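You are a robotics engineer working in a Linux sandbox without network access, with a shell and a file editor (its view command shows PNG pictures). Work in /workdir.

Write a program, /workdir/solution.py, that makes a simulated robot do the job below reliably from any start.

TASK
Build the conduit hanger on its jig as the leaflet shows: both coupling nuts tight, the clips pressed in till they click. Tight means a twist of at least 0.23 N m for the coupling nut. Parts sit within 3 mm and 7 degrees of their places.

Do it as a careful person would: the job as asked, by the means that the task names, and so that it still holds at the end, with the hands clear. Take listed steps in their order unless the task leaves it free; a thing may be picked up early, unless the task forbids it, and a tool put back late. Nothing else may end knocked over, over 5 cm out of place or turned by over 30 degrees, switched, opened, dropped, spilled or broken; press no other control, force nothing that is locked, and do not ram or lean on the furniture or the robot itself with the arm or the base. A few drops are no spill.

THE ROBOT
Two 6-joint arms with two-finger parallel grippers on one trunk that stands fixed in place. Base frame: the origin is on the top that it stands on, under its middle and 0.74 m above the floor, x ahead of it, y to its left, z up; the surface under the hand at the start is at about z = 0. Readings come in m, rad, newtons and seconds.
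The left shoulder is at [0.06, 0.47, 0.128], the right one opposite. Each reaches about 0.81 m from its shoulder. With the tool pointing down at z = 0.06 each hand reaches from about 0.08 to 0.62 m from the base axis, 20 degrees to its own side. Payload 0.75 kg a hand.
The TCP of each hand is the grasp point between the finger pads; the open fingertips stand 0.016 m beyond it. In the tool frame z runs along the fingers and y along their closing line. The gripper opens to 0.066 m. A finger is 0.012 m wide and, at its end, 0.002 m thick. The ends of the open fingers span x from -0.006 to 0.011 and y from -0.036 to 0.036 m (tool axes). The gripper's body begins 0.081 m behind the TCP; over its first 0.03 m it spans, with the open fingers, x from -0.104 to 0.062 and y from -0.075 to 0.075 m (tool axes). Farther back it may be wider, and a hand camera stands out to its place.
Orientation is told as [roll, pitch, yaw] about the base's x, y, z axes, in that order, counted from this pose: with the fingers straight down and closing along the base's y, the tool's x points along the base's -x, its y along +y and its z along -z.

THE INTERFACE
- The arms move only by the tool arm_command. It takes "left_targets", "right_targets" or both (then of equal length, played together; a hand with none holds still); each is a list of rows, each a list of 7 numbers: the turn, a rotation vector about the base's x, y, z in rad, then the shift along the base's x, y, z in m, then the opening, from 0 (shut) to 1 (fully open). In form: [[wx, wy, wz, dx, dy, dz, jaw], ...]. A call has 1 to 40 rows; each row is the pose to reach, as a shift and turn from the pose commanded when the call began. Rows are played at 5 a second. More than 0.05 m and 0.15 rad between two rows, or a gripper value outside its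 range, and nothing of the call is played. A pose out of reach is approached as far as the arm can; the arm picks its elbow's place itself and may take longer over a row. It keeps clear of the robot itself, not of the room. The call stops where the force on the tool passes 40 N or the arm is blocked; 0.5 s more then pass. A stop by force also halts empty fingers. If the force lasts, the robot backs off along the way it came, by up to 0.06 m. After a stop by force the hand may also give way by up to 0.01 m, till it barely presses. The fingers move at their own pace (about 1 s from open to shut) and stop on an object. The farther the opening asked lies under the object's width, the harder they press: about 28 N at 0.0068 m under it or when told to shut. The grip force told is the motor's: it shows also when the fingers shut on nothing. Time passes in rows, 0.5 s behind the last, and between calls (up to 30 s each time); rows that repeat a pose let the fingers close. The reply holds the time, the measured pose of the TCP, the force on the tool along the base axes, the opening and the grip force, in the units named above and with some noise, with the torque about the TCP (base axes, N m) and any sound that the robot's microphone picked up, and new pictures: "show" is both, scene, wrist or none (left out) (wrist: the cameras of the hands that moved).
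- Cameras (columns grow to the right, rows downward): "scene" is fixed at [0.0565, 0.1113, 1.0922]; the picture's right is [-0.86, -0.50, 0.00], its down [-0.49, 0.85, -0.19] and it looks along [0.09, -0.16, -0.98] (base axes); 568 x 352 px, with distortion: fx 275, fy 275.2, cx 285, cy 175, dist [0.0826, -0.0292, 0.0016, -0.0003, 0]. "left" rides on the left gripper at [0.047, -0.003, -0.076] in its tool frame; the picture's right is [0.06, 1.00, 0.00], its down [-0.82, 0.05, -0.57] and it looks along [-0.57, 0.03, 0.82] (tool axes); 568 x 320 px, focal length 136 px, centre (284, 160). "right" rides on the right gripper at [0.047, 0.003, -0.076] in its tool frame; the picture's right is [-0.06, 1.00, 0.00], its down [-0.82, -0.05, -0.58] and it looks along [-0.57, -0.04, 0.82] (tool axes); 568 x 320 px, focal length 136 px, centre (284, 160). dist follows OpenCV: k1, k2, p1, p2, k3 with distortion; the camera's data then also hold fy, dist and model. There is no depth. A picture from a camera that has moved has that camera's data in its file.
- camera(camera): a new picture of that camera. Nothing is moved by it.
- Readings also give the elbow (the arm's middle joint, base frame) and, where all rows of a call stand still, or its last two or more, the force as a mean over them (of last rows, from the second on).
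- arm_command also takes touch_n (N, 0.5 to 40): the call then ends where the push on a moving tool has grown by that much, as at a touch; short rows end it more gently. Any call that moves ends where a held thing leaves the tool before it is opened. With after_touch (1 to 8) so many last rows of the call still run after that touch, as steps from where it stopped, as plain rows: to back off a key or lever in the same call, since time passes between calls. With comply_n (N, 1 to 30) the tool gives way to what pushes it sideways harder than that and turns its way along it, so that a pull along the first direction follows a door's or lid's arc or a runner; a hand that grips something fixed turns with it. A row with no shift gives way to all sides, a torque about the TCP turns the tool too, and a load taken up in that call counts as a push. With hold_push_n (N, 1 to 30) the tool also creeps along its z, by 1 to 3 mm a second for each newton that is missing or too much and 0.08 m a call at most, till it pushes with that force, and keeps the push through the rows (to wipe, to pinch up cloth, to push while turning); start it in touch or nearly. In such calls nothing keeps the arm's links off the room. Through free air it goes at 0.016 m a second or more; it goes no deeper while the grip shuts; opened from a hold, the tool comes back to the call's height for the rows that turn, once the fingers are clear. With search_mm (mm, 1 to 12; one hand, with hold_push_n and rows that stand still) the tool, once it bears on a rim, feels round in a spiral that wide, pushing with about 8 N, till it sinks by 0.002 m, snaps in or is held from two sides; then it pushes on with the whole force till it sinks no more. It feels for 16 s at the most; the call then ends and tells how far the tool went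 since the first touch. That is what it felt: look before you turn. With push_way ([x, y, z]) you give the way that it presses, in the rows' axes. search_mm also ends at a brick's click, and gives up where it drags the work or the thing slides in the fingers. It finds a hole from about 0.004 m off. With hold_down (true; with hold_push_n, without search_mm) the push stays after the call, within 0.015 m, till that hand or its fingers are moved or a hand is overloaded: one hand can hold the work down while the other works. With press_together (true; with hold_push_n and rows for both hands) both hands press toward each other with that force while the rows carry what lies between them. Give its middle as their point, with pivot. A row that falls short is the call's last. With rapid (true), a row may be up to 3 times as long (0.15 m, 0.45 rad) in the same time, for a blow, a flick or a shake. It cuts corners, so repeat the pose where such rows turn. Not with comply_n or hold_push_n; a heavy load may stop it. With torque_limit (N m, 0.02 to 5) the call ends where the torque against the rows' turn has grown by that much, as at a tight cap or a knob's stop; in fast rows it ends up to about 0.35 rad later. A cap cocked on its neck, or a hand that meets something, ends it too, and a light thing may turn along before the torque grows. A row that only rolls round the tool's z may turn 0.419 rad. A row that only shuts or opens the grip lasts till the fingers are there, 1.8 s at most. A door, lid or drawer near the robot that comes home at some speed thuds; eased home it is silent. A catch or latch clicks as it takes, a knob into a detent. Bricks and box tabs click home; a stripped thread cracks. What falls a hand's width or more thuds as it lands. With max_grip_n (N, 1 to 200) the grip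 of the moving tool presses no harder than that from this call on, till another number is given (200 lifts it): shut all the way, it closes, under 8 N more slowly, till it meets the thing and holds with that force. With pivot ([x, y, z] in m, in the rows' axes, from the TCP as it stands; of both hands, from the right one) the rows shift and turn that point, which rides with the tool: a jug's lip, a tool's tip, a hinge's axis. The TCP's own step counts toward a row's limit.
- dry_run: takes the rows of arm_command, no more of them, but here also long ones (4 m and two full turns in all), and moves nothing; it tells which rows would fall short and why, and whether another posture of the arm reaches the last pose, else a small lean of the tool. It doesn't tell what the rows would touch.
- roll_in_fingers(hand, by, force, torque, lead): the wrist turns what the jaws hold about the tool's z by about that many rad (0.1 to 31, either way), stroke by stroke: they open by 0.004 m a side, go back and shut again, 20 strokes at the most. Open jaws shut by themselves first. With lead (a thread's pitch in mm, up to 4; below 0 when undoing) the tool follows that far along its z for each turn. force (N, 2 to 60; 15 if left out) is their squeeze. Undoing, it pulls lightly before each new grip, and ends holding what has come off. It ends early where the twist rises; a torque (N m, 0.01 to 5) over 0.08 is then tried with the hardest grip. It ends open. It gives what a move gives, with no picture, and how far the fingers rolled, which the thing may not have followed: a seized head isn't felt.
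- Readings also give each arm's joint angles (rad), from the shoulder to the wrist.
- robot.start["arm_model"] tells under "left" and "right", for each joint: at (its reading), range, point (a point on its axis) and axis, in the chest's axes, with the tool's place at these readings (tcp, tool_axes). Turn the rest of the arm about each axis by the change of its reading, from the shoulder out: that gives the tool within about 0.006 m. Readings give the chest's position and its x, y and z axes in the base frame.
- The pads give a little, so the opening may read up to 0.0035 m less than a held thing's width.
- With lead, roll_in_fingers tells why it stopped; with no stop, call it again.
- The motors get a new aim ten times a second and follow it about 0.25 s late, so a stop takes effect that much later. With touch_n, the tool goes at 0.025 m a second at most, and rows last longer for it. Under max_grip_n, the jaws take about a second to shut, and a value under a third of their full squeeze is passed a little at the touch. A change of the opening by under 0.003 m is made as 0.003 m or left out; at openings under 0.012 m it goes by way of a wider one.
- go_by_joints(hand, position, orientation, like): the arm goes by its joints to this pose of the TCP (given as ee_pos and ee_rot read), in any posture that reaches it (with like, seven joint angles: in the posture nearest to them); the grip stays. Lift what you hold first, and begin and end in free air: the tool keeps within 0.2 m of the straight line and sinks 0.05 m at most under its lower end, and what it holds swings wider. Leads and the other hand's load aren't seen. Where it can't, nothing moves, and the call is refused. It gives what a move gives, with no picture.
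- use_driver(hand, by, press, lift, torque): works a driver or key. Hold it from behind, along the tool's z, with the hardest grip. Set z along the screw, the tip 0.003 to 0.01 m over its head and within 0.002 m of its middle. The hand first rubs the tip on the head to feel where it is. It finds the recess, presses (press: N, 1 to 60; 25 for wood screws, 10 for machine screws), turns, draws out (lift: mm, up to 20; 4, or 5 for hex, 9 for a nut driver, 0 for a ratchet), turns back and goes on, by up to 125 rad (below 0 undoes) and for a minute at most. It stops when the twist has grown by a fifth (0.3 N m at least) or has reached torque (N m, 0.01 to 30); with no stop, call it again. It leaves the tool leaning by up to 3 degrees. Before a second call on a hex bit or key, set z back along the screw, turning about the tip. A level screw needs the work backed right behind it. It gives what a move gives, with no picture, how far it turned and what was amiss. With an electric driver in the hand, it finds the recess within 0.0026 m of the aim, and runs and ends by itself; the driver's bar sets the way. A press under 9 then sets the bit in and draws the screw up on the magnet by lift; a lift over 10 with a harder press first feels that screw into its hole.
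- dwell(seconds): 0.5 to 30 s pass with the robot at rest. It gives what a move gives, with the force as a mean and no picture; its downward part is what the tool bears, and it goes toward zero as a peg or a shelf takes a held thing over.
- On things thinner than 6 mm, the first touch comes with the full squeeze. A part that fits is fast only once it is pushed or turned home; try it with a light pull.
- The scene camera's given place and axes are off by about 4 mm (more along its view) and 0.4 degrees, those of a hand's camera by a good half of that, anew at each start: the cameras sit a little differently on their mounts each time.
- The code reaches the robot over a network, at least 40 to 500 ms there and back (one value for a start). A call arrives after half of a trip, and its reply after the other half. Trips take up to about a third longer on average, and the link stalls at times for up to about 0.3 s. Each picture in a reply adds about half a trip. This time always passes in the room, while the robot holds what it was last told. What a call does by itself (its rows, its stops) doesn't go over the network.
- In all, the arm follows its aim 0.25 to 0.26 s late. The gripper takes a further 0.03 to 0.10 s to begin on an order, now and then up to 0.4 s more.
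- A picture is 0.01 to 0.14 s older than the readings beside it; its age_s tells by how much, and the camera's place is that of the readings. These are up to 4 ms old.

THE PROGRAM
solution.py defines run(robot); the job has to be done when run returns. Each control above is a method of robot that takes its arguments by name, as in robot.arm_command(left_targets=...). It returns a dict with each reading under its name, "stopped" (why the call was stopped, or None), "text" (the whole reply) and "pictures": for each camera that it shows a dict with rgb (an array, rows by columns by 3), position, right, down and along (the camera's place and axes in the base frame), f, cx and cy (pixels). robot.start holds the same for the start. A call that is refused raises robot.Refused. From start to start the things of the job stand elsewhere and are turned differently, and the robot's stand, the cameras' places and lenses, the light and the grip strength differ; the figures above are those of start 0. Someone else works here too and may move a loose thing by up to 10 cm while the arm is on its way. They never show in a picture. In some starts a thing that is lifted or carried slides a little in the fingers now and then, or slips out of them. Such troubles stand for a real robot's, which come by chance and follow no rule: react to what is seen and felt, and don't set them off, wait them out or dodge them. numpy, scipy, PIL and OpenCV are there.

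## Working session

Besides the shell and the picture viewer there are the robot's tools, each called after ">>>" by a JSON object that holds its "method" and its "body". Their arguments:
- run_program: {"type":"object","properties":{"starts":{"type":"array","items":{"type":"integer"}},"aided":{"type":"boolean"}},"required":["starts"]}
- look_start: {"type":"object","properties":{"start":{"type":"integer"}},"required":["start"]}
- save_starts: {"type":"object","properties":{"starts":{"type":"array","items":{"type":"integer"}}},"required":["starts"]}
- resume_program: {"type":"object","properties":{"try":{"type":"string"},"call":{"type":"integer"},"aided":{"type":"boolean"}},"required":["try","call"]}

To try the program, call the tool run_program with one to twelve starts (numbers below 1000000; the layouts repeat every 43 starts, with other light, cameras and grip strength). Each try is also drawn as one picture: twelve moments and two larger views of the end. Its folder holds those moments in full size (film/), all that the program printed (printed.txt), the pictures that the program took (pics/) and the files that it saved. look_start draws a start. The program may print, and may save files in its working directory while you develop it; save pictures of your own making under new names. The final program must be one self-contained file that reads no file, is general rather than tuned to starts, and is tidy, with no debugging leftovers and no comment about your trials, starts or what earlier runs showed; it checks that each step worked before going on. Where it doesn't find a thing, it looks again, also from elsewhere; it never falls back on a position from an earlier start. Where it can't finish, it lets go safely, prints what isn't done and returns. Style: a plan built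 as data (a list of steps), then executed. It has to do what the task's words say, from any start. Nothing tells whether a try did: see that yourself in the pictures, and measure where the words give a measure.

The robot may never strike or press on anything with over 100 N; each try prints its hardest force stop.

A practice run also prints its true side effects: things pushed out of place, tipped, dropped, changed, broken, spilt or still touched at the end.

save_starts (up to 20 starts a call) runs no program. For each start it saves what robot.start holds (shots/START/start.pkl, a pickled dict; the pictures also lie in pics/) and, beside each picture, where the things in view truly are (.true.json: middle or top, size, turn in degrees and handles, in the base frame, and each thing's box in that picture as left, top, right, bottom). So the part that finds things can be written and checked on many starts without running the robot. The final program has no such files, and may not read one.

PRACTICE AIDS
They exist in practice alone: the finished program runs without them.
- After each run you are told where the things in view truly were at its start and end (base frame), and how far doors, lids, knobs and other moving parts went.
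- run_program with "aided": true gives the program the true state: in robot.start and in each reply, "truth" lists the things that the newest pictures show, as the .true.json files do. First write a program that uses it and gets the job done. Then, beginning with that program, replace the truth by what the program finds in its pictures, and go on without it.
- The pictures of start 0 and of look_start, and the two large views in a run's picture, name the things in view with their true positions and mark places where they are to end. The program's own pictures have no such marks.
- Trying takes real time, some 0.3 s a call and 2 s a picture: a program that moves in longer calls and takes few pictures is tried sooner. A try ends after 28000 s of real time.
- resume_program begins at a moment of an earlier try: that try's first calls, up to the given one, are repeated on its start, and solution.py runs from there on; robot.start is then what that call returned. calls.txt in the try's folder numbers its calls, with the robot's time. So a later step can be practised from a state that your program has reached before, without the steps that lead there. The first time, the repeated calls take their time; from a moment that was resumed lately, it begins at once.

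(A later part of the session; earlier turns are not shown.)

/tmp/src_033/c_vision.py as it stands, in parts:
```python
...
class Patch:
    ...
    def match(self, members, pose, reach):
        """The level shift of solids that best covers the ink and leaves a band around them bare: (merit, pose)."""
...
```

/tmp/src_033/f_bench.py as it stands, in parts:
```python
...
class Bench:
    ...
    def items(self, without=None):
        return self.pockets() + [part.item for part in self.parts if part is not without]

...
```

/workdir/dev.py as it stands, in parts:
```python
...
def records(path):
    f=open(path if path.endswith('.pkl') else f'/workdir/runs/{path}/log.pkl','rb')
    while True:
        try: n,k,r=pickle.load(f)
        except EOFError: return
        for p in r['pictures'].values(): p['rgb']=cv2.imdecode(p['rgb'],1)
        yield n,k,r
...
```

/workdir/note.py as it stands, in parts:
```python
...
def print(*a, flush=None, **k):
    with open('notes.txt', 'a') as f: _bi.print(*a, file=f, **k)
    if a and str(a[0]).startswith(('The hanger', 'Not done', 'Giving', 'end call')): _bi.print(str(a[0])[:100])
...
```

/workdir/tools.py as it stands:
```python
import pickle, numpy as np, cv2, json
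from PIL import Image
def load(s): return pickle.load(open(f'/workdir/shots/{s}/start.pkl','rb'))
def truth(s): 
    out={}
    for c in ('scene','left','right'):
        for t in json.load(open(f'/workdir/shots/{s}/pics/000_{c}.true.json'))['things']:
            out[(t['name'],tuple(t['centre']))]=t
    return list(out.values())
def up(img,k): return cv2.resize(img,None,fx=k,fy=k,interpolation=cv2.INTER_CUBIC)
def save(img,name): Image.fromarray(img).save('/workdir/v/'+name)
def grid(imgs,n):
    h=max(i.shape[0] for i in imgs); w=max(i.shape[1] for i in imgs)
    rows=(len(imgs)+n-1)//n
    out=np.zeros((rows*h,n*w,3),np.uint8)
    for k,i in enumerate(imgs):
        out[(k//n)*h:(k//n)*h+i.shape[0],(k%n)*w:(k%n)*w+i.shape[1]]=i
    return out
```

```bash
cd /workdir; cat runs/033_start123/pics/091_left.json; echo; sed -n '/== step 1/,$p' runs/034_start123/notes.txt | cut -c1-250; cat src/c_vision.py
```

```text
{"position": [0.279, 0.0682, 0.1464], "right": [0.9961, 0.0837, 0.0303], "down": [0.0529, -0.8312, 0.5536], "along": [0.0714, -0.5497, -0.8323], "f": 136.1, "cx": 284.0, "cy": 160.0, "age_s": 0.088}
== step 1 bolt call 59 t 211 cpu 58
 study bolt rest 0 1.19 [47 47 47] [0.1 1.8 -11 0.4 -0.3 -1.0] [292 427 23] [-1.1 1.1 -0.1]
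   truth [293 426  24] 94.0 0 mine [292 427 24]
 take left pitch -0 w 10 final 0.40 73 [6.5 -0.3 -0.2 -0.2] short [0.0 -0.6 -0.5] push 3 gap 8.3 N 28
  held 0.17 0.17 0.22 #0 41 [0.3 38 -62 1.0 -0.1 -0.9] seat 0.58 163 [0.1 0.4 -0.4 -0.1]
  held 0.10 0.14 0.20 #0 39 [0.1 -2.5 -31 -0.2 -0.0 -0.1] Trouble with the bolt at +125 mm: the bolt sits oddly in the fingers.

== step 1 bolt call 67 t 236 cpu 61
  held 0.19 0.17 0.24 #0 36 [-0.2 6.0 -23 -0.5 0.1 -1.2] h3.2 h1.7 lower -2.5 aimed -4.8 push 3>4 [0.2 0.9 -0.7]
  left 0.12 [-6.3 3.4 -1.0 -0.0]
   truth [369 155   7] -33.0 95 mine [360 140 24]
 study bolt rest 1 0.84 [41 43 43] [0.3 0.2 -1.2 0.0 -0.0 0.0] [369 155 7.3] [8.9 15 -17]
   truth [369 155   7] -33.0 95 mine [369 155 7.3]
 take right pitch 37 w 10  0.48 88 [-7.1 0.2 -0.4 -0.1] a1.8 short [-0.3 -0.3 1.3] push 0 gap 8.3 N 28
  held 0.44 0.44 0.45 #0 50 [8.7 -2.9 -3.5 0.1 -0.0 0.8] h0.6 lower -0.4 aimed -2.6 push 1>8 [0.8 -0.6 0.8]
  left 0.58 [2.4 -0.2 0.6 0.1]
   truth [ 260 -280    7] 27.0 95 mine [260 -279 7.1]
 take right pitch 53 w 10 final 0.57 78 [-4.0 -0.2 0.1 -0.3] short [-0.5 0.4 0.5] push 2 gap 8.1 N 28
  held 0.66 0.66 0.62 #0 26 [-10 15 11 0.1 -0.0 0.2] seat 0.63 53 [-0.0 0.1 -0.2 -0.1]
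  held 0.77 0.76 0.77 #0 25 [-7.1 13 9.9 0.0 0.1 0.2] seat 0.65 79 [-0.3 -0.1 -0.3 -0.5]
h1.0 h2.7 h1.5 h1.9 h1.3 h0.8 lower -0.6 aimed -5.9 push 1>9 [-0.0 -0.4 1.1]
   truth [280  25  42] -89.0 0 mine [280 25 42]
  sits 0.70 0.73 119 [4.1 -4.4 5.2 -0.4 0.3 -0.2]

== step 2 square washer call 116 t 354 cpu 71
end call 116 t 354 cpu 71 MB 265


# ---------------------------------------------------------------- pictures

FINGER_OUTLINE = np.array([[0, -1, 18], [10, -1, 16], [10, -3, 16], [20, -28, -37], [27, -8, -45], [27, -60, -45],
                           [29, -200, -52], [0, -200, -70], [-13, -5, -71], [-22, -6, -57]]) * MM


def soft(x):
    return 1 / (1 + np.exp(-np.clip(x, -20, 20)))


INKS = {
    'green': lambda red, blue, light: soft((-red - 0.33) / 0.06) * soft((0.4 - blue) / 0.08),
    'blue': lambda red, blue, light: soft((blue - 0.55) / 0.08) * soft((-red - 0.2) / 0.08),
    'orange': lambda red, blue, light: soft((red - 0.32 + 0.05 * np.minimum(light, 0)) / 0.05),
    'yellow': lambda red, blue, light: (soft((-blue - 0.42 + 0.55 * np.minimum(light, 0.3)) / 0.07)
                                        * soft((0.24 - red) / 0.04)),
    'dark': lambda red, blue, light: (np.maximum(soft((-light - 0.4) / 0.08) * soft((blue - red - 0.1) / 0.05),
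                                                 soft((-light - 1.4) / 0.15))
                                      * soft((red + 0.38) / 0.05) * soft((0.4 - red) / 0.05)),
    'metal': lambda red, blue, light: (soft((blue - red - 0.17) / 0.04) * soft((red + 0.36) / 0.05)
                                       * soft((0.5 - blue) / 0.05) * soft((light + 1) / 0.15)),
}


class Picture:
    """A hand camera's picture, with the camera's pose and a mask of what the fingers leave in view.

    Colours are judged against the table's wood. How warm that looks to this camera is given, or else is taken from
    the picture itself, which then has to show mostly wood.
    """

    def __init__(self, shot, q, tool, mount, gap, warmth=None):
        self.rgb, self.focal, self.middle = shot['rgb'], shot['f'], np.array([shot['cx'], shot['cy']]) - 0.5
        self.size = np.array(self.rgb.shape[1::-1])
        self.q, self.pose = q, tool @ mount
        fingers = np.zeros(self.rgb.shape[:2], np.uint8)
        for way in (1, -1):
            corners = self.pixels(carry(inverse(mount), (FINGER_OUTLINE - [0, gap / 2, 0]) * [1, way, 1]))
            for patch in ([0, 1, 2, 3, 4, 9], [4, 5, 6, 7, 8, 9]):
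                cv2.fillConvexPoly(fingers, cv2.convexHull(corners[patch].round().astype(np.int32)), 1)
        self.free = cv2.dilate(fingers, cv2.getStructuringElement(cv2.MORPH_ELLIPSE, (7, 7))) == 0
        colours = self.rgb[:170:2, ::2][self.free[:170:2, ::2]] + 8.0
        colours = colours[colours[:, 1] >= 0.5 * np.percentile(colours[:, 1], 80)]
        warmths = np.log(colours[:, 0] / colours[:, 2])
        self.warmth = np.median(warmths) if warmth is None else warmth
        wooden = (warmths > self.warmth - 0.15) & (warmths < self.warmth + 0.28)
        self.wood = np.median(colours[wooden] if wooden.any() else colours, 0).astype(np.float32)
        self.inks = {}

    def pixels(self, points):
        return points[..., :2] / np.maximum(points[..., 2:], 1e-3) * self.focal + self.middle

    def project(self, world_points):
        return self.pixels(carry(inverse(self.pose), world_points))

    def rays(self, pixels):
        return np.c_[(pixels - self.middle) / self.focal, np.ones(len(pixels))]

    def without(self, items):
        """This picture with the outlines of some posed solids masked out."""
        hidden = np.zeros(self.free.shape, np.uint8)
        for solid, pose in items:
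            points = carry(inverse(self.pose) @ pose, solid.points[::3])
            pixels = self.pixels(points[points[:, 2] > 0.01])
            if len(pixels):
                cv2.fillConvexPoly(hidden, cv2.convexHull(pixels.round().astype(np.int32)), 1)
        rest = copy.copy(self)
        rest.free = self.free & (cv2.dilate(hidden, np.ones((5, 5), np.uint8)) == 0)
        return rest

    def shows(self, pixels, border=3):
        inside = ((pixels > border) & (pixels < self.size - 1 - border)).all(1)
        column, row = np.clip(pixels.round(), 0, self.size - 1).astype(int).T
        return inside & self.free[row, column]

    def tints(self):
        """Redness, blueness and lightness as log ratios to the table's wood."""
        logs = np.log((cv2.GaussianBlur(self.rgb.astype(np.float32), (0, 0), 0.6) + 8) / self.wood)
        return logs[..., 0] - logs[..., 1], logs[..., 2] - logs[..., 1], logs[..., 1]

    def edges(self):
        logs = np.log(cv2.GaussianBlur(self.rgb.astype(np.float32), (0, 0), 1.0) + 20)
        slopes = np.sqrt(sum(cv2.Sobel(logs, -1, *way) ** 2 for way in ((1, 0), (0, 1))).mean(2)) / 8
        return slopes * ndimage.minimum_filter(self.free, 5)

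    def ink(self, name):
        if name not in self.inks:
            self.inks[name] = (INKS[name](*self.tints()) * 255).astype(np.uint8)
        return self.inks[name]


def sampled(image, pixels):
    return cv2.remap(image, pixels.astype(np.float32), None, cv2.INTER_CUBIC,
                     borderMode=cv2.BORDER_REPLICATE).astype(np.float32)


def first_hits(items, rays):
    """Distances along camera rays to solids posed in the camera's axes."""
    first = np.full(len(rays), np.inf)
    for solid, pose in items:
        back = inverse(pose)
        first = np.minimum(first, solid.hit(back[:3, 3], rays @ back[:3, :3].T))
    return first


def gleaming(normals, to_eye, up):
    """Whether shiny faces look grey: they do where they mirror what is above, else they take the table's colour."""
    facing = (normals * to_eye).sum(1, keepdims=True)
    return (facing[:, 0] > 0) & ((2 * facing * normals - to_eye) @ up > 0)


def visible_edges(picture, item, scene, spacing=2.0):
    """Edge points of one solid in the camera's axes, their normals in the picture, and the side that has its ink."""
    solid, pose = item
    to_eye, up = inverse(pose)[:3, 3] - solid.points, (picture.pose @ pose)[2, :3]
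    faces1, faces2 = (to_eye * solid.n1).sum(1) > 0, (to_eye * solid.n2).sum(1) > 0
    points = carry(pose, solid.points)
    pixels = picture.pixels(points)
    runs = picture.pixels(points + solid.runs @ pose[:3, :3].T) - pixels
    span = np.linalg.norm(runs, axis=1)
    keep = np.nonzero(((faces1 != faces2) | (faces1 & solid.sharp)) & (points[:, 2] > 0.02)
                      & (solid.rank < span / spacing) & picture.shows(pixels))[0]
    keep = keep[first_hits(scene, points[keep]) > 1 - 0.5 * MM / np.linalg.norm(points[keep], axis=1)]
    normals = runs[keep, ::-1] * [1, -1] / span[keep, None]
    before, after = (np.isfinite(first_hits([item], picture.rays(pixels[keep] + way * normals))) for way in (-0.8, 0.8))
    left, right = (gleaming(faces[keep], to_eye[keep], up) for faces in (solid.n1, solid.n2))
    return points[keep], normals, np.where(solid.shiny[keep], 1.0 * right - left, 1.0 * before - after)


class Evidence:
    """For each visible edge point of some solids: how it moves with their pose, and the picture across it."""

    STEP = 0.5

    def __init__(self, pictures, members, pose, others, spread):
        found = []
        for picture in pictures:
            back = inverse(picture.pose)
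            items = [(solid, back @ pose @ offset) for solid, offset in members]
            scene = items + [(solid, back @ place) for solid, place in others]
            edges = [visible_edges(picture, item, scene) for item in items]
            points, normals, sides = (np.concatenate(column) for column in zip(*edges))
            if len(points) > 3:
                pull = np.c_[normals, -(normals * points[:, :2]).sum(1) / points[:, 2]] * picture.focal / points[:, 2:]
                pull = pull @ picture.pose[:3, :3].T
                slopes = np.c_[np.cross(carry(picture.pose, points) - pose[:3, 3], pull), pull]
                inks = np.concatenate([[solid.ink] * len(edge[0]) for (solid, _), edge in zip(members, edges)])
                found.append((picture, picture.pixels(points), normals, sides, inks, slopes))
        self.count = sum(len(entry[1]) for entry in found)
        if self.count:
            self.slopes = np.vstack([entry[5] for entry in found])
            self.outer = np.concatenate([entry[3] for entry in found]) != 0
            self.doubt = np.sqrt(np.percentile(((self.slopes @ spread) * self.slopes).sum(1), 90))
            self.reach = np.clip(np.ceil(2.5 * self.doubt), 2, 14)
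            self.offsets = np.arange(-self.reach, self.reach + 0.1, self.STEP)
            columns = zip(*(self.profiles(*entry[:5]) for entry in found))
            self.contrast, self.strength, self.weight = (np.concatenate(column) for column in columns)

    def profiles(self, picture, pixels, normals, sides, inks):
        offsets = np.arange(-self.reach - 1.5, self.reach + 1.6, self.STEP)
        lines = pixels[:, None] + normals[:, None] * offsets[:, None]
        along = (normals[:, ::-1] * [1, -1])[:, None]
        colours = sum(sampled(picture.rgb, lines + k * along) for k in (-1, 0, 1)) / 3
        contrast = np.linalg.norm(colours[:, 4:-2] - colours[:, 2:-4], axis=2)
        strength = contrast ** 2 / (contrast ** 2 + 18 ** 2)
        for name in set(inks):
            rows = (inks == name) & (sides != 0)
            if rows.any():
                ink = sampled(picture.ink(name), lines[rows]) / 255
                fall = (ink[:, :-6] - ink[:, 6:]) * sides[rows, None]
                strength[rows] *= np.clip(0.6 + fall, 0.3, 1) if name == 'metal' else np.clip(0.15 + fall, 0.05, 1)
        strength *= picture.shows(lines[:, 3:-3].reshape(-1, 2), 0).reshape(strength.shape)
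        distance, index = cKDTree(pixels).query(pixels, 8, distance_upper_bound=3.2)
        index = index.clip(0, len(pixels) - 1)
        apart = abs(((pixels[index] - pixels[:, None]) * normals[:, None]).sum(2))
        parallel = abs((normals[index] * normals[:, None]).sum(2)) > 0.9
        crowded = (np.isfinite(distance) & parallel & (apart > 0.5) & (apart < 2.2)).any(1)
        return contrast, strength, np.where(sides != 0, np.where(crowded, 0.5, 1.0), np.where(crowded, 0.05, 0.4))

    def search(self, home, spread, rng):
        """The step that lays most edge points on edges of the picture, by narrowing random trials."""
        stiffness, mean, cover = np.linalg.inv(spread), home, spread * 1.5
        rows = rng.permutation(self.count)[:300]
        for blur in (self.doubt / 2.5, self.doubt / 4, self.doubt / 8, 0.3, 0.2):
            gain = ndimage.gaussian_filter1d(self.strength[rows], max(blur, 0.2) / self.STEP, axis=1, mode='constant')
            gain = np.pad(gain * (self.weight[rows, None] * (1 + blur) * self.count / len(rows)), ((0, 0), (1, 1)))
            steps = mean + rng.normal(size=(700, 6)) @ np.linalg.cholesky(cover).T
            bins = ((steps @ self.slopes[rows].T + self.reach) / self.STEP + 1.5).astype(int).clip(0, gain.shape[1] - 1)
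            merit = gain[np.arange(len(rows)), bins].sum(1) - (((steps - home) @ stiffness) * (steps - home)).sum(1)
            best = steps[np.argsort(-merit)[:25]]
            mean, cover = best[:8].mean(0), np.cov(best.T) + 0.15 * cover
        return mean

    def settle(self, home, spread):
        """Least squares onto the nearest edges: the step, its information and the share of edges that agree."""
        c, rows = self.contrast, np.arange(self.count)
        peak = np.pad((c[:, 1:-1] >= c[:, :-2]) & (c[:, 1:-1] > c[:, 2:]), ((0, 0), (1, 1)))
        k = (self.strength * peak * np.exp(-0.5 * (self.offsets / 1.1) ** 2)).argmax(1).clip(1, c.shape[1] - 2)
        before, top, after = c[rows, k - 1], c[rows, k], c[rows, k + 1]
        bend = np.minimum(before - 2 * top + after, -5e-7)
        seen = self.offsets[k] + self.STEP * np.clip((before - after) / (2 * bend), -0.5, 0.5)
        trust, stiffness, step = self.strength[rows, k] * peak[rows, k], np.linalg.inv(spread), np.zeros(6)
        for width in (1.0, 0.6, 0.45, 0.45):
            agree = trust / (1 + ((seen - self.slopes @ step) / width) ** 2)
            weights = agree * self.weight / 0.7 ** 2
            information = self.slopes.T @ (self.slopes * weights[:, None])
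            step = np.linalg.solve(information + stiffness, self.slopes.T @ (weights * seen) + stiffness @ home)
        return step, information, (agree * self.weight).sum() / self.weight.sum()


class Fit:
    """The pose of a rigid group of solids that best matches the pictures, near a guess with a given spread."""

    def __init__(self, pictures, members, guess, spread, others=()):
        self.pose, self.information, self.support, self.count = guess, np.zeros((6, 6)), 0.0, 0
        rng, window = np.random.default_rng(0), spread
        for stage in range(4):
            evidence = Evidence(pictures, members, self.pose, others, window)
            if evidence.count < 8:
                self.support = 0.0
                break
            home = step_to(guess, self.pose)
            if stage < 2 and evidence.doubt > 0.7:
                step = evidence.search(home if stage == 0 else np.zeros(6), window, rng)
                window = window * min(0.5, max(0.25, 0.6 / evidence.doubt)) ** 2
            else:
                step, self.information, self.support = evidence.settle(home, spread)
                self.count, window = evidence.count, window * 1e-2
            self.pose = nudged(self.pose, step)


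def spread_of(tilt, turn, slide, rise):
    """A covariance from doubts in degrees and millimetres."""
    return np.diag(np.r_[np.array([tilt, tilt, turn]) * DEG, np.array([slide, slide, rise]) * MM] ** 2)


def spread_about(spread, axes, pivot, point):
    """A covariance given in some axes and about a pivot, as one in the base's axes about another point."""
    lever = np.kron(np.eye(2), axes)
    lever[3:, :3] = np.cross(axes.T, point - pivot).T
    return lever @ spread @ lever.T


class Patch:
    """A square of a level plane as several pictures show it in one ink, to try silhouettes against."""

    def __init__(self, pictures, ink, centre, half, cell=MM):
        self.centre, self.cell, self.half = np.asarray(centre), cell, round(half / cell)
        steps = np.arange(-self.half, self.half + 1) * cell
        places = (self.centre + np.dstack([*np.meshgrid(steps, steps), np.zeros((len(steps),) * 2)])).reshape(-1, 3)
        self.views, self.shape = [], (fft.next_fast_len(len(steps), True),) * 2
        for picture in pictures:
            pixels = picture.project(places)
            shown = picture.shows(pixels).reshape(len(steps), -1).astype(np.float32)
            if shown.mean() > 0.1:
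                inked = sampled(picture.ink(ink), pixels.reshape(*shown.shape, 2)) / 255
                self.views.append((picture.pose[:3, 3], fft.rfft2(np.array([inked * shown, shown]), self.shape)))

    def silhouette(self, eye, items, half):
        mask = np.zeros((2 * half + 1,) * 2, np.uint8)
        for solid, pose in items:
            for prism in solid.prisms:
                rays = carry(pose, np.array(prism.rings)) - eye
                hits = eye + rays * (self.centre[2] - eye[2]) / np.minimum(rays[..., 2:], -1e-3)
                low, high = (((hits - self.centre)[..., :2] / self.cell + half) * 8).round().astype(np.int32)
                faces = [low, high, *np.stack([low, high, np.roll(high, 1, 0), np.roll(low, 1, 0)], 1)]
                inked = gleaming(prism.normals @ pose[:3, :3].T, -rays.mean((0, 1)), UP) | (not prism.shiny)
                for face in itertools.compress(faces, inked):
                    cv2.fillPoly(mask, [face], 1, shift=3)
        return mask

    def match(self, members, pose, reach):
        """The level shift of solids that best covers the ink and leaves a band around them bare: (merit, pose)."""
        steps = round(reach / self.cell)
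        spectra = np.zeros((2, 2, self.shape[0], self.shape[1] // 2 + 1), np.complex64)
        for eye, images in self.views:
            inside = self.silhouette(eye, [(solid, pose @ offset) for solid, offset in members], self.half - steps)
            band = cv2.dilate(inside, np.ones((2 * max(2, round(4 * MM / self.cell)) + 1,) * 2, np.uint8)) - inside
            spectra += fft.rfft2(np.float32([inside, band]), self.shape).conj()[:, None] * images
        (ink, area), (band_ink, band_area) = fft.irfft2(spectra, self.shape)[..., :2 * steps + 1, :2 * steps + 1]
        merit = 1.3 * ink / (area + 0.3 * area.max() + 1) - band_ink / (band_area + 1)
        row, column = np.array(np.unravel_index(merit.argmax(), merit.shape)) - steps
        return merit.max(), shift(column * self.cell, row * self.cell) @ pose
```

```bash
cd /workdir; python - <<'E'
import glob,re,collections,numpy as np
D=collections.defaultdict(list)
for f in sorted(glob.glob('runs/0[23][0-9]_start*/notes.txt')):
    if int(f[5:8])<26: continue
    cur=None
    for l in open(f):
        m=re.match(r'== step \d+ (.*) call',l)
        if m: cur=m[1]
        for m in re.finditer(r'held ([\d.]+) ([\d.]+) ([\d.]+) #(\d) (\d+) \[([^\]]*)\]',l):
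            D[cur].append((float(m[1+int(m[4])]),int(m[4]),int(m[5]),f[5:17],m[6]))
for k,v in D.items():
    s=np.array([x[0] for x in v]); print(k,len(v),np.percentile(s,[0,1,3,10,50,90]).round(2),'idx2',sum(x[1]==2 for x in v))
    for x in sorted(v)[:4]: print('   ',x)
E
```

```text
saddle washer 275 [0.31 0.34 0.37 0.44 0.55 0.7 ] idx2 4
    (0.31, 2, 156, '030_start108', '-14 -11 -11 -8.5 0.6 2.4')
    (0.32, 0, 192, '032_start112', '1.5 51 -4.1 -0.4 0.0 -0.4')
    (0.33, 0, 195, '032_start112', '0.8 -5.0 -0.3 0.2 -0.1 -1.1')
    (0.34, 1, 155, '030_start108', '-11 -10 -8.6 -9.3 0.5 2.9')
bolt 402 [0.1  0.22 0.3  0.43 0.6  0.73] idx2 31
    (0.1, 0, 39, '034_start123', '0.1 -2.5 -31 -0.2 -0.0 -0.1')
    (0.16, 0, 25, '030_start106', '2.7 13 -8.5 0.0 0.0 -0.7')
    (0.17, 0, 41, '034_start123', '0.3 38 -62 1.0 -0.1 -0.9')
    (0.19, 0, 36, '034_start123', '-0.2 6.0 -23 -0.5 0.1 -1.2')
square washer 244 [0.25 0.31 0.38 0.43 0.58 0.7 ] idx2 0
    (0.25, 0, 145, '032_start112', '2.6 6.7 -11 0.4 -0.1 0.8')
    (0.25, 0, 146, '032_start112', '1.1 4.3 -3.5 1.1 -0.1 0.0')
    (0.31, 0, 153, '032_start117', '-0.1 44 -3.3 -0.2 -0.0 -0.4')
    (0.32, 0, 150, '032_start117', '0.7 47 0.5 -0.2 -0.1 -0.6')
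strut 255 [0.11 0.26 0.3  0.34 0.45 0.65] idx2 7
    (0.11, 0, 466, '032_start115', '2.1 -8.1 55 0.3 0.5 1.3')
    (0.23, 0, 564, '032_start112', '1.9 13 -3.0 -0.8 0.1 3.0')
    (0.26, 0, 563, '032_start112', '2.8 8.1 1.0 -0.4 0.0 2.3')
    (0.26, 0, 609, '032_start112', '2.4 24 7.3 0.7 -0.0 2.9')
coupling nut 361 [0.09 0.19 0.39 0.46 0.59 0.73] idx2 15
    (0.09, 0, 65, '030_start104', '0.3 4.4 0.4 -0.3 0.0 -0.6')
    (0.09, 0, 85, '030_start91/', '-0.9 -3.5 -1.7 0.3 -0.1 0.3')
    (0.12, 0, 80, '029_start97/', '0.1 -0.3 -0.5 -1.3 -0.1 -0.9')
    (0.18, 2, 82, '030_start101', '-20 -57 92 -2.0 1.2 -3.2')
small clip 347 [0.04 0.21 0.28 0.34 0.51 0.64] idx2 7
    (0.04, 0, 135, '028_start73/', '-2.2 3.3 0.2 0.3 -0.3 0.4')
    (0.06, 0, 132, '028_start83/', '-0.5 -14 0.3 -0.8 -0.0 -0.2')
    (0.15, 0, 164, '029_start95/', '-2.0 19 1.0 -0.8 -0.2 -0.7')
    (0.21, 0, 172, '029_start95/', '2.2 -28 5.4 0.2 -0.1 0.2')
large clip 326 [0.03 0.05 0.37 0.47 0.61 0.68] idx2 5
    (0.03, 0, 160, '027_start71/', '1.5 -8.6 -0.6 -0.0 0.1 -0.3')
    (0.04, 0, 175, '027_start75/', '-0.1 -3.5 0.5 0.1 -0.0 -0.1')
    (0.05, 0, 168, '028_start79/', '0.3 -9.6 -0.5 0.3 -0.0 -0.2')
    (0.05, 0, 198, '029_start97/', '-0.8 -0.7 0.6 0.7 -0.0 0.5')
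None 4 [0.05 0.06 0.08 0.16 0.48 0.55] idx2 0
    (0.05, 0, 135, '030_start104', '0.1 2.4 0.6 -0.6 0.0 -0.3')
    (0.4, 0, 168, '030_start105', '2.4 31 12 0.4 0.4 -0.7')
    (0.55, 0, 106, '027_start76/', '-1.5 11 -0.0 0.9 -0.2 -0.1')
    (0.55, 0, 148, '030_start106', '-2.1 -3.9 1.5 -0.1 0.0 -1.4')
```

```bash
cd /workdir; cat t52.py | cut -c1-200 | head -20; cat > t90.py <<'E'
from dev import *
import sys
run=sys.argv[1]; lo,hi=int(sys.argv[2]),int(sys.argv[3]); side=sys.argv[4]
prev=None; ims=[]
for i,(n,k,r) in enumerate(records(run)):
    if lo<=i<=hi:
        rows=k.get(side+'_targets')
        print(i,n,'t',r.get('time_s'),'pos',np.array(r[side+'_ee_pos'])*1e3,'rot',np.array(r[side+'_ee_rot']),'gap',r[side+'_finger_gap'],r['stopped'],r.get('heard'))
        if rows and len(rows)>5:
            for row in rows: print('      ',(prev+np.array(row[3:6]))*1e3,np.array(row[:3]))
        for c,p in r['pictures'].items(): ims.append(p['rgb'][:260,134:434])
    if side+'_ee_pos' in r: prev=np.array(r[side+'_ee_pos'])
    if i>hi: break
save(np.hstack(ims),'a.png')
E
python t90.py 034_start123 61 67 left
```

```text
from dev import *
import glob,re
exec(open('note.py').read().split('def note(')[0].replace("def print(","def _p("))
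class R: pass
def state_before(run,call):
    ks=sorted(int(re.search(r'state(\d+)',f).group(1)) for f in glob.glob(f'runs/{run}/state*.pkl'))
    return max(k for k in ks if k<call)
def restored(run,call,rec):
    r=R(); r.start=rec; return _restore(r,open(f'runs/{run}/state{state_before(run,call)}.pkl','rb').read())
if __name__=='__main__':
  ims=[]
  for run,cs in [('61',[474,513]),('62',[447]),('63',[561]),('64',[508]),('49',[332]),('66',[351])]:
    run='025_start'+run; T={}
    for i,(n,k,r) in enumerate(records(run)):
        for t in r.get('truth',[]): T[t.get('id',(t['name'],round(t['centre'][0],2),round(t['centre'][1],2)))]=(i,t)
        if i in cs:
            h=restored(run,i,r); a=h.arms[1]; tool=a.pose; S=2.4
            im=np.full((560,560,3),255,np.uint8); c=tool[:2,3]
            px=lambda p:tuple(np.int32([280-(p[1]-c[1])*1e3*S,280-(p[0]-c[0])*1e3*S]))
            rel=Relief(h.bench)
61 arm_command t 218.3 pos [295. 424.  94.] rot [ 0.01 -0.37 -0.52] gap 0.0659 None None
       [319.71 384.24  82.64] [-0.11 -0.06  0.05]
       [314.69 389.56  84.13] [-0.19 -0.11  0.11]
       [310.32 394.43  85.91] [-0.27 -0.17  0.16]
       [306.63 399.15  87.96] [-0.34 -0.23  0.22]
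       [303.6  404.02  90.24] [-0.41 -0.3   0.28]
       [301.16 409.33  92.7 ] [-0.47 -0.38  0.35]
       [299.17 415.34  95.26] [-0.53 -0.46  0.41]
       [297.44 422.25  97.83] [-0.57 -0.55  0.48]
       [297.44 422.25  97.83] [-0.57 -0.55  0.48]
       [297.44 422.25  97.83] [-0.57 -0.55  0.48]
62 arm_command t 222.5 pos [296.3 427.2  78.1] rot [ 0.03 -0.01  0.03] gap 0.0236 None None
       [295.45 422.74  89.97] [-0.    0.09  0.08]
       [295.34 422.7   86.83] [0.   0.16 0.16]
       [295.44 423.17  83.91] [0.01 0.22 0.25]
       [295.81 424.1   81.23] [0.04 0.28 0.35]
       [296.48 425.41  78.82] [0.06 0.33 0.44]
       [297.52 427.05  76.7 ] [0.1  0.37 0.54]
       [297.52 427.05  76.7 ] [0.1  0.37 0.54]
       [297.52 427.05  76.7 ] [0.1  0.37 0.54]
       [297.52 427.05  76.7 ] [0.1  0.37 0.54]
63 arm_command t 226.0 pos [296.2 427.2  32.2] rot [ 0.02 -0.01  0.04] gap 0.0236 None None
       [293.57 427.69  63.82] [-0.    0.    0.01]
       [293.45 427.58  52.48] [-0.    0.    0.01]
       [293.33 427.45  41.14] [-0.01  0.    0.01]
       [293.2  427.32  29.81] [-0.01  0.    0.01]
       [293.2  427.32  29.81] [-0.01  0.    0.01]
       [293.2  427.32  29.81] [-0.01  0.    0.01]
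       [293.2  427.32  29.81] [-0.01  0.    0.01]
64 arm_command t 227.3 pos [295.9 427.3  31.8] rot [ 0.03 -0.01  0.04] gap 0.0083 None None
65 arm_command t 228.8 pos [294.6 427.8  51.1] rot [ 0.03 -0.01  0.04] gap 0.0085 None None
66 arm_command t 233.5 pos [286.4  27.1  68.4] rot [ 0.05  0.01 -1.03] gap 0.0083 None None
       [292.86 428.52  70.4 ] [0. 0. 0.]
       [292.86 428.52  70.4 ] [0. 0. 0.]
       [309.01 407.52  71.34] [ 0.01  0.02 -0.08]
       [324.26 384.    76.53] [ 0.01  0.02 -0.16]
       [337.24 358.3   80.8 ] [ 0.01  0.02 -0.24]
       [347.68 330.66  84.14] [ 0.01  0.02 -0.31]
       [355.34 301.36  86.57] [ 0.02  0.02 -0.39]
       [360.02 270.69  88.1 ] [ 0.02  0.02 -0.46]
       [361.54 238.99  88.72] [ 0.02  0.02 -0.54]
       [359.77 206.59  88.47] [ 0.02  0.02 -0.62]
       [354.61 173.86  87.35] [ 0.02  0.01 -0.69]
       [346.02 141.17  85.38] [ 0.02  0.01 -0.77]
       [333.97 108.9   82.6 ] [ 0.02  0.01 -0.84]
       [318.5   77.44  79.02] [ 0.02  0.01 -0.92]
       [299.69  47.16  74.67] [ 0.02  0.01 -1.  ]
       [277.65  18.43  69.58] [ 0.02  0.01 -1.07]
       [277.65  18.43  69.58] [ 0.02  0.01 -1.07]
       [277.65  18.43  69.58] [ 0.02  0.01 -1.07]
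       [277.65  18.43  69.58] [ 0.02  0.01 -1.07]
67 arm_command t 235.7 pos [282.8  18.2  65.2] rot [ 0.04 -0.05 -1.1 ] gap 0.0083 None None
```

View /workdir/v/a.png

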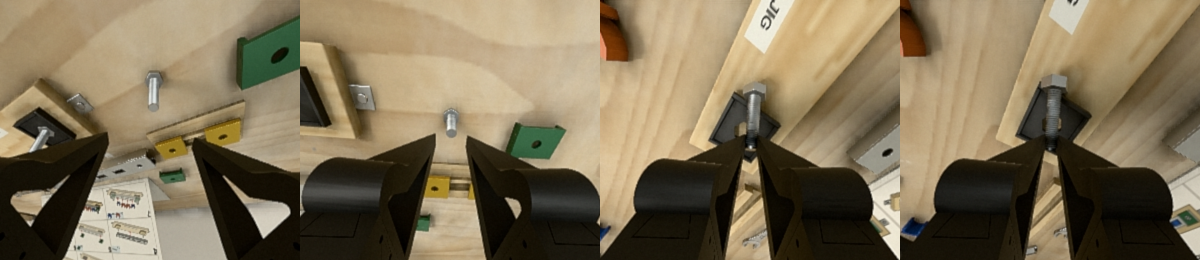

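```bash
cd /workdir; ls runs/*/fits.pkl | tr '\n' ' '; grep -l "fits.pkl" *.py; for s in 121 118; do echo "#### $s"; sed -n '/CHAOS bolt/,$p' runs/032_start$s/notes.txt | grep -v '^$' | cut -c1-190 | head -42; done
```

```text
runs/022_start0/fits.pkl runs/022_start3/fits.pkl runs/022_start5/fits.pkl runs/022_start8/fits.pkl runs/023_start44/fits.pkl runs/023_start50/fits.pkl runs/023_start52/fits.pkl runs/023_start53/fits.pkl runs/023_start54/fits.pkl runs/023_start55/fits.pkl cap.py
dev.py
#### 121
{#52 CHAOS bolt at [290 57 97] jig [-108 11] gap 0.0} Trouble with the bolt at -125 mm: forced drop.
== step 0 bolt call 54 t 215 cpu 91
 spot bolt 0.34 0.00 [399 83 7.3]
 spot bolt 0.36 0.30 [-55 90 7.0]
 spot coupling nut 0.55 0.00 [222 -279 8.3]
 spot coupling nut 0.04 0.00 [109 145 8.6]
 spot bolt 0.28 0.30 [172 -197 7.0]
 spot bolt 0.47 0.00 [266 -171 25]
 study bolt rest 0 1.39 [73 73 73] [0.2 1.0 4.2 0.0 0.0 0.0] [116 72 24] [0.2 0.2 0.6]
   truth [117  72  24] 55.0 0 mine [116 72 24]
 take left pitch -30 w 10 final 0.68 66 [-19 -0.3 0.2 -0.2] a1.6 short [-0.0 -1.4 -1.0] push 1 gap 8.0 N 33
  held 0.74 0.74 0.75 #0 14 [15 0.2 -28 -0.3 0.0 -0.3] seat 0.51 123 [0.1 0.3 0.2 -0.0]
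  held 0.78 0.74 0.84 #0 16 [-18 3.8 27 -0.2 0.1 -0.1] seat 0.55 153 [0.1 0.3 -0.2 0.1]
h0.9 h0.3 h0.7 lower -0.5 aimed -4.5 push 1>8 [2.1 -0.3 -0.0]
   truth [280  75  42] 33.0 0 mine [280 74 42]
  sits 0.65 0.69 116 [2.9 9.5 12 -0.1 0.0 -0.5]
== step 1 bolt call 81 t 279 cpu 101
 spot bolt 0.74 0.30 [483 -412 6.9]
 spot bolt 0.54 0.30 [-56 -393 6.9]
 spot bolt 0.47 0.30 [148 653 6.3]
 spot bolt 0.34 0.00 [379 89 7.8]
 spot coupling nut 0.22 0.00 [99 153 8.1]
 spot bolt 0.30 0.30 [-55 -664 6.8]
 spot strut 1.11 0.00 [435 -67 11]
 spot strut 0.65 0.30 [-74 -254 11]
 spot strut 0.36 0.00 [-72 -26 11]
 spot saddle washer 1.43 0.00 [212 295 8.5]
 spot saddle washer 1.30 0.00 [324 382 9.0]
 spot square washer 1.42 0.00 [386 213 17]
 spot square washer 1.37 0.00 [420 149 17]
 spot small clip 1.25 0.00 [165 -166 11]
 spot small clip 1.27 0.00 [226 -259 11]
 spot large clip 1.30 0.00 [405 -455 11]
 spot large clip 1.32 0.00 [229 -364 12]
 spot coupling nut 1.23 0.00 [286 -439 9.1]
 spot coupling nut 1.48 0.00 [348 -88 8.6]
 spot coupling nut 0.79 0.30 [225 650 8.8]
 spot bolt 0.76 0.30 [483 -409 7.0]
 spot bolt 0.50 0.30 [159 652 6.6]
 spot bolt 0.49 0.30 [-54 -387 6.7]
 spot coupling nut 0.31 0.00 [375 75 8.8]
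 spot coupling nut 0.33 0.00 [100 141 8.3]
#### 118
{#66 CHAOS bolt at [279 -76 73] jig [126 -1.1] gap 0.0} Trouble with the bolt at +125 mm: forced drop.
== step 1 bolt call 68 t 245 cpu 100
 spot bolt 0.43 0.30 [-53 -90 6.6]
 spot bolt 0.62 0.30 [277 -60 25]
 spot bolt 0.30 0.30 [-54 -270 7.2]
 spot bolt 0.46 0.30 [238 -247 6.8]
 spot bolt 0.63 0.30 [460 -317 6.7]
 spot bolt 0.31 0.00 [434 -172 7.0]
 spot bolt 0.54 0.30 [-68 409 6.3]
 spot coupling nut 0.24 0.30 [159 -653 9.2]
 spot bolt 0.81 0.30 [448 -264 7.5]
 spot coupling nut 0.42 0.00 [367 188 15]
 spot bolt 0.45 0.30 [226 -653 24]
 spot bolt 0.57 0.00 [439 -179 7.2]
 spot strut 1.07 0.00 [440 57 11]
 spot strut 0.64 0.30 [-75 253 10]
 spot strut 0.31 0.00 [-57 26 10]
 spot saddle washer 1.32 0.00 [226 417 8.5]
 spot saddle washer 1.44 0.00 [500 343 7.6]
 spot saddle washer 0.58 0.00 [521 342 6.7]
 spot square washer 1.24 0.00 [387 366 16]
 spot square washer 1.26 0.00 [378 294 18]
 spot small clip 1.20 0.00 [226 -227 11]
 spot small clip 1.27 0.00 [176 -352 11]
 spot large clip 1.27 0.00 [348 125 11]
 spot large clip 0.97 0.00 [457 -214 13]
 spot coupling nut 1.53 0.00 [146 31 8.7]
 spot bolt 0.74 0.30 [227 -649 23]
 spot coupling nut 1.39 0.00 [348 -24 8.9]
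 spot bolt 0.71 0.30 [453 -341 7.1]
 spot coupling nut 0.54 0.30 [-56 391 8.4]
 spot coupling nut 0.41 0.30 [169 -648 8.8]
 spot coupling nut 0.30 0.00 [375 183 8.2]
 spot coupling nut 0.83 0.30 [283 -82 27]
 spot strut 1.06 0.00 [439 57 11]
 spot strut 0.59 0.30 [-74 262 11]
 spot strut 0.32 0.00 [-79 -4.5 11]
 spot saddle washer 1.30 0.00 [226 416 8.5]
 spot saddle washer 1.45 0.00 [500 343 8.0]
 spot square washer 1.25 0.00 [387 365 17]
 spot square washer 1.30 0.00 [379 294 17]
 spot small clip 1.15 0.00 [226 -227 11]
```

```bash
cd /workdir; for s in 116 120 118 115 122 114; do echo "#### $s"; sed -n '/CHAOS strut/,$p' runs/032_start$s/notes.txt | grep -v '^$' | grep -v 'spot [bcl]\|spot s[aqm]' | cut -c1-170 | head -19; done; cat cap.py | cut -c1-200
```

```text
#### 116
{#165 CHAOS strut at [281 46 98] jig [3.7 1.8] gap 0.0} Trouble with the strut at +0 mm: forced drop.
== step 4 strut call 167 t 479 cpu 125
 spot strut 0.36 0.00 [280 1.3 30]
 spot strut 0.24 0.00 [183 171 10]
 spot strut 0.57 0.00 [-86 41 11]
 spot strut 0.88 0.00 [285 49 30]
 spot strut 0.49 0.30 [-75 265 11]
 spot strut 0.33 0.30 [20 -671 13]
 study strut rest 0 0.59 [16 23 21] [-59 61 -51 2.4 -0.7 -3.1] [300 33 27] [12 -17 0.0]
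   truth [279  50  50] 89.0 4 mine [300 33 27]
 take right pitch 12 w 41 final 0.22 448 [-5.8 -1.6 0.4 -1.6] {#195 stopped in row 4 (right hand): the force on the tool changed by as much as was asked; the commanded po
== step 4 strut call 197 t 576 cpu 155
  sits 0.05 0.06 216 [-0.9 -1.4 7.1 -2.1 0.4 -0.2]
Displaced: the square washer at -125 mm.
  sits 0.05 0.07 129 [0.1 -0.7 -2.0 -1.8 -0.2 -0.1]
Displaced: the square washer at +125 mm.
== step 2 square washer call 201 t 594 cpu 159
 study square washer rest 0 0.10 [9.5 10 10] [0.2 -0.2 7.5 -1.1 0.2 0.3] [280 175 28] [1.4 -0.2 0.4]
Trouble with the square washer at -125 mm: no square washer lies where one was seen.
#### 120
{#170 CHAOS strut at [281 42 79] jig [7.2 0.9] gap 0.0} Trouble with the strut at +0 mm: forced drop.
== step 4 strut call 172 t 472 cpu 119
 spot strut 0.43 0.00 [279 -2.4 30]
 spot strut 0.39 0.00 [173 176 9.0]
 spot strut 0.61 0.00 [-75 60 9.9]
 study strut rest 0 0.30 [9.6 10.0 10.0] [1.7 -0.0 -2.0 0.2 -0.0 0.4] [-75 75 11] [0.5 15 0.9]
 spot strut 0.43 0.30 [-75 243 11]
 spot strut 0.24 0.00 [-75 1.6 11]
 spot strut 0.19 0.00 [-71 -274 10]
Trouble with the strut at +0 mm: no strut lies where one was seen.
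== step 4 strut call 182 t 510 cpu 145
  sits 0.07 0.09 243 [0.1 0.3 -2.5 -1.9 -0.1 0.2]
Displaced: the square washer at -125 mm.
  sits 0.05 0.07 261 [1.1 -0.5 26 -0.4 0.4 0.2]
Displaced: the square washer at +125 mm.
== step 2 square washer call 186 t 532 cpu 148
 study square washer rest 0 0.05 [6.3 6.7 6.7] [0.0 -0.1 -0.4 0.4 -0.3 -1.0] [280 175 26] [-0.3 0.8 -0.7]
 spot strut 1.00 0.00 [279 50 41]
Trouble with the square washer at -125 mm: no square washer lies where one was seen.
#### 118
{#483 CHAOS strut at [281 48 79] jig [2.6 1.0] gap 0.0} Trouble with the strut at +0 mm: forced drop.
== step 4 strut call 485 t 1365 cpu 423
 spot strut 0.78 0.00 [280 -0.1 41]
 spot strut 0.24 0.00 [181 174 9.7]
 spot strut 0.56 0.00 [-86 35 11]
 study strut rest 0 1.09 [43 43 43] [0.7 2.4 -0.7 -0.0 0.1 0.0] [280 14 42] [0.1 14 0.5]
   truth [280  50  41] -90.0 0 mine [280 14 42]
 take left pitch -0 w 41 final 0.50 497 [-0.2 -0.1 0.5 0.3] short [-0.7 -0.1 0.2] push 2 gap 40.7 N 33
  held 0.38 0.38 0.37 #0 472 [-8.6 6.4 -1.8 0.6 0.2 -1.7] seat 0.28 36 [-0.2 -0.1 -0.5 0.3]
  held 0.40 0.40 0.38 #0 457 [-8.9 -6.1 -2.5 0.1 0.1 -1.2] seat 0.01 25 [0.3 0.1 0.0 -0.0]
h1.2 h2.1 h0.6 lower 8.8 aimed 4.3 push 0>9 [0.2 0.6 -0.8]
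  held 0.40 0.40 0.41 #0 417 [-6.8 77 2.7 0.9 0.1 -1.4] seat 0.28 26 [-1.3 -0.5 -0.2 0.1]
h1.1 h0.6 h0.5 h1.5 h0.5 lower 8.5 aimed 1.8 push -2>9 [1.4 0.5 -0.3]
  held 0.41 0.41 0.43 #0 400 [-5.6 159 3.1 1.8 0.1 -2.0] seat 0.24 26 [-1.1 -0.4 -0.2 0.2]
h1.2 h0.7 h0.9 h1.1 h1.4 h1.6 h0.4 lower 8.7 aimed 1.7 push -2>8 [1.3 1.0 -0.2]
  held 0.21 0.37 0.46 #2 387 [-35 243 6.3 -1.5 0.6 -1.6] seat 0.31 32 [1.1 0.3 -0.3 0.2]
h0.8 h0.5 lower 0.4 aimed -4.7 push -3>8 [6.2 1.4 -0.1]
   truth [282  91  41] -90.0 0 mine [280 50 41]
  sits 0.55 0.66 1056 [5.1 -3.6 7.2 1.5 -8.8 0.3]
#### 115
{#166 CHAOS strut at [282 -52 105] jig [1.1 1.4] gap 0.0} Trouble with the strut at +0 mm: forced drop.
== step 4 strut call 168 t 456 cpu 119
 spot strut 0.54 0.00 [336 -98 15]
 spot strut 0.41 0.00 [-78 162 10]
 spot strut 0.43 0.00 [-74 -192 11]
 spot strut 0.65 0.00 [343 -92 15]
 spot strut 0.46 0.30 [-75 -266 10]
 spot strut 0.43 0.30 [106 670 11]
 study strut rest 0 0.78 [18 17 17] [-0.4 -1.1 -7.9 -1.1 -0.3 2.9] [342 -93 21] [0.1 -0.1 2.9]
   truth [339 -92  20] -86.0 35 mine [342 -93 21]
 take right pitch -0 w 44  0.39 524 [13 4.4 0.6 -1.8] a3.3 a2.2 a2.4 short [0.8 0.5 0.2] push 2 gap 28.8 N 30
  held 0.11 0.11 0.14 #0 466 [2.1 -8.1 55 0.3 0.5 1.3] h0.3 lower 20.3 aimed 18.4 push 13>25 [-1.6 0.2 0.4]
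  left 0.23 [-64 8.5 -0.9 -0.3]
   truth [ 179 -259   21] 86.0 90 mine [180 -260 10]
 study strut rest 0 0.74 [32 37 37] [-3.3 -49 -0.1 1.0 2.4 0.9] [173 -240 17] [-7.4 17 5.3]
   truth [ 179 -259   21] 86.0 90 mine [173 -240 17]
 take right pitch 0 w 41 final 0.22 523 [3.3 2.2 2.2 0.2] short [-0.0 -0.5 -0.5] push 2 gap 17.0 N 31
Trouble with the strut at +0 mm: the fingers did not close well on the strut.
== step 4 strut call 215 t 607 cpu 161
#### 122
{#165 CHAOS strut at [257 -41 124] jig [-8.8 27] gap 0.0} Trouble with the strut at +0 mm: forced drop.
== step 4 strut call 167 t 520 cpu 120
 spot strut 0.93 0.00 [345 -11 11]
 spot strut 0.38 0.00 [-98 -62 11]
 study strut rest 0 1.18 [57 57 57] [0.0 4.1 0.1 -0.1 -0.0 -0.0] [344 -1.9 10] [-0.5 9.1 -1.0]
   truth [344 -52  11] -90.0 0 mine [344 -1.9 11]
 take left pitch 15 w 41 final 0.67 470 [-1.5 0.4 0.3 -0.0] a3.4 a3.0 short [0.5 0.1 -1.4] push 0 gap 40.7 N 33
  held 0.66 0.66 0.67 #0 383 [-4.0 2.5 -5.6 0.5 0.1 0.8] seat 0.57 52 [-0.1 -0.1 -0.3 0.1]
  held 0.56 0.56 0.54 #0 363 [3.2 17 -15 1.1 -0.4 -0.6] seat 0.33 32 [0.2 0.1 -0.0 0.0]
h2.5 h0.9 h1.9 h0.4 lower -1.3 aimed -6.2 push -2>2 [3.8 -0.3 -2.1]
   truth [ 230 -103   37] -90.0 3 mine [230 -50 41]
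  sits 0.62 0.65 848 [-51 4.0 -0.5 -0.2 -3.6 -5.6]
Trouble with the strut at +0 mm: it does not sit in its place.
== step 4 strut call 200 t 615 cpu 134
  sits 0.35 0.60 54 [-4.0 -12 -2.0 1.0 -0.7 3.8]
Displaced: the square washer at -125 mm.
  sits 0.21 0.16 34 [-0.3 0.3 -12 -0.1 -0.1 0.0]
== step 2 square washer call 204 t 633 cpu 136
  sits 0.64 0.67 71 [0.8 1.4 1.3 0.3 0.0 -0.1]
#### 114
{#149 CHAOS strut at [253 93 129] jig [7.4 24] gap 0.0} Trouble with the strut at +0 mm: forced drop.
== step 4 strut call 151 t 429 cpu 116
 spot strut 0.88 0.00 [241 129 29]
 spot strut 0.41 0.00 [362 -40 10]
 spot strut 0.71 0.00 [80 261 8.9]
 study strut rest 0 0.95 [36 35 35] [-2.2 1.5 0.1 -0.9 0.9 0.1] [252 117 29] [12 -13 -0.4]
   truth [267 101  29] 133.0 0 mine [252 117 29]
 take right pitch -30 w 41 final 0.34 654 [0.3 -1.8 1.2 1.4] short [0.2 0.1 0.3] push 0 gap 41.0 N 28
{#162 stopped in row 5 (right hand): the arm was blocked; the commanded pose is now the measured one} Trouble with the strut at +0 mm: stopped in row 5 (right hand): the 
== step 4 strut call 164 t 479 cpu 135
{#165 stopped in row 6 (right hand): the arm was blocked; the commanded pose is now the measured one} Trouble with the strut at +0 mm: stopped in row 6 (right hand): the 
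== step 4 strut call 167 t 484 cpu 136
{#168 stopped in row 5 (right hand): the arm was blocked; the commanded pose is now the measured one} Trouble with the strut at +0 mm: stopped in row 5 (right hand): the 
== step 4 strut call 170 t 488 cpu 137
  held 0.34 0.34 0.34 #0 709 [-1.3 102 -1.9 2.1 -0.1 2.0] h5.2 h1.2 h0.9 lower 1.0 aimed -1.9 push -3>2 [-2.6 1.3 0.9]
  left 0.42 [-1.3 1.4 -0.9 1.2]
   truth [ 462 -165   11] 90.0 0 mine [461 -141 12]
 take right pitch 15 w 41 final 0.41 450 [0.3 0.0 -0.7 0.2] a5.1 short [0.2 -0.9 0.2] push 1 gap 41.0 N 28
  held 0.38 0.38 0.35 #0 372 [-0.6 7.9 -0.2 0.1 -0.1 1.1] seat 0.06 51 [-0.3 0.1 -0.8 -0.6]
"""cap.py RUN : replays runs/RUN/solution.py on its log and saves every Fit call to runs/RUN/fits.pkl (pictures by call number)"""
import sys,pickle,os,io,contextlib
os.environ['OMP_NUM_THREADS']='1'; os.environ['OPENBLAS_NUM_THREADS']='1'
import numpy as np,cv2
from dev import Replay
run=sys.argv[1]; r=Replay(run); file='/workdir/runs/%s/solution.py'%run
os.makedirs('/tmp/rp'+run,exist_ok=True); os.chdir('/tmp/rp'+run)
g={'__name__':'sol'}; exec(compile(open(file).read(),file,'exec'),g)
names={id(v):k for k,v in g['SOLIDS'].items()}; names[id(g['POCKET'])]='pocket'
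F=g['Fit']; P=g['Picture']; out=[]; pics={}
pi=P.__init__
def pinit(s,shot,q,tool,mount,gap,*a): pi(s,shot,q,tool,mount,gap,*a); s.id=len(pics); s.call=r.n; pics[s.id]=dict(shot={**shot,'rgb':cv2.imencode('.png',shot['rgb'],[cv2.IMWRITE_PNG_COMPRESSION,1])[1
P.__init__=pinit
fi=F.__init__
def finit(s,pictures,members,guess,spread,others=()):
    fi(s,pictures,members,guess,spread,others); f=sys._getframe(1); st=[]
    while f: st.append(f.f_code.co_name); f=f.f_back
    out.append(dict(call=r.n,stack=[x for x in st if x[0]!='<'],pics=[(p.id,p.pose.copy()) for p in pictures],members=[(names[id(a)],b) for a,b in members],guess=guess,spread=spread,others=[(names[id(
F.__init__=finit
buf=io.StringIO()
try:
    with contextlib.redirect_stdout(buf): g['run'](r)
except BaseException as e: print('ENDED',repr(e))
print(buf.getvalue()[-200:]); print(len(out),len(pics),r.n)
pickle.dump((out,pics),open('/workdir/runs/%s/fits.pkl'%run,'wb'))
```

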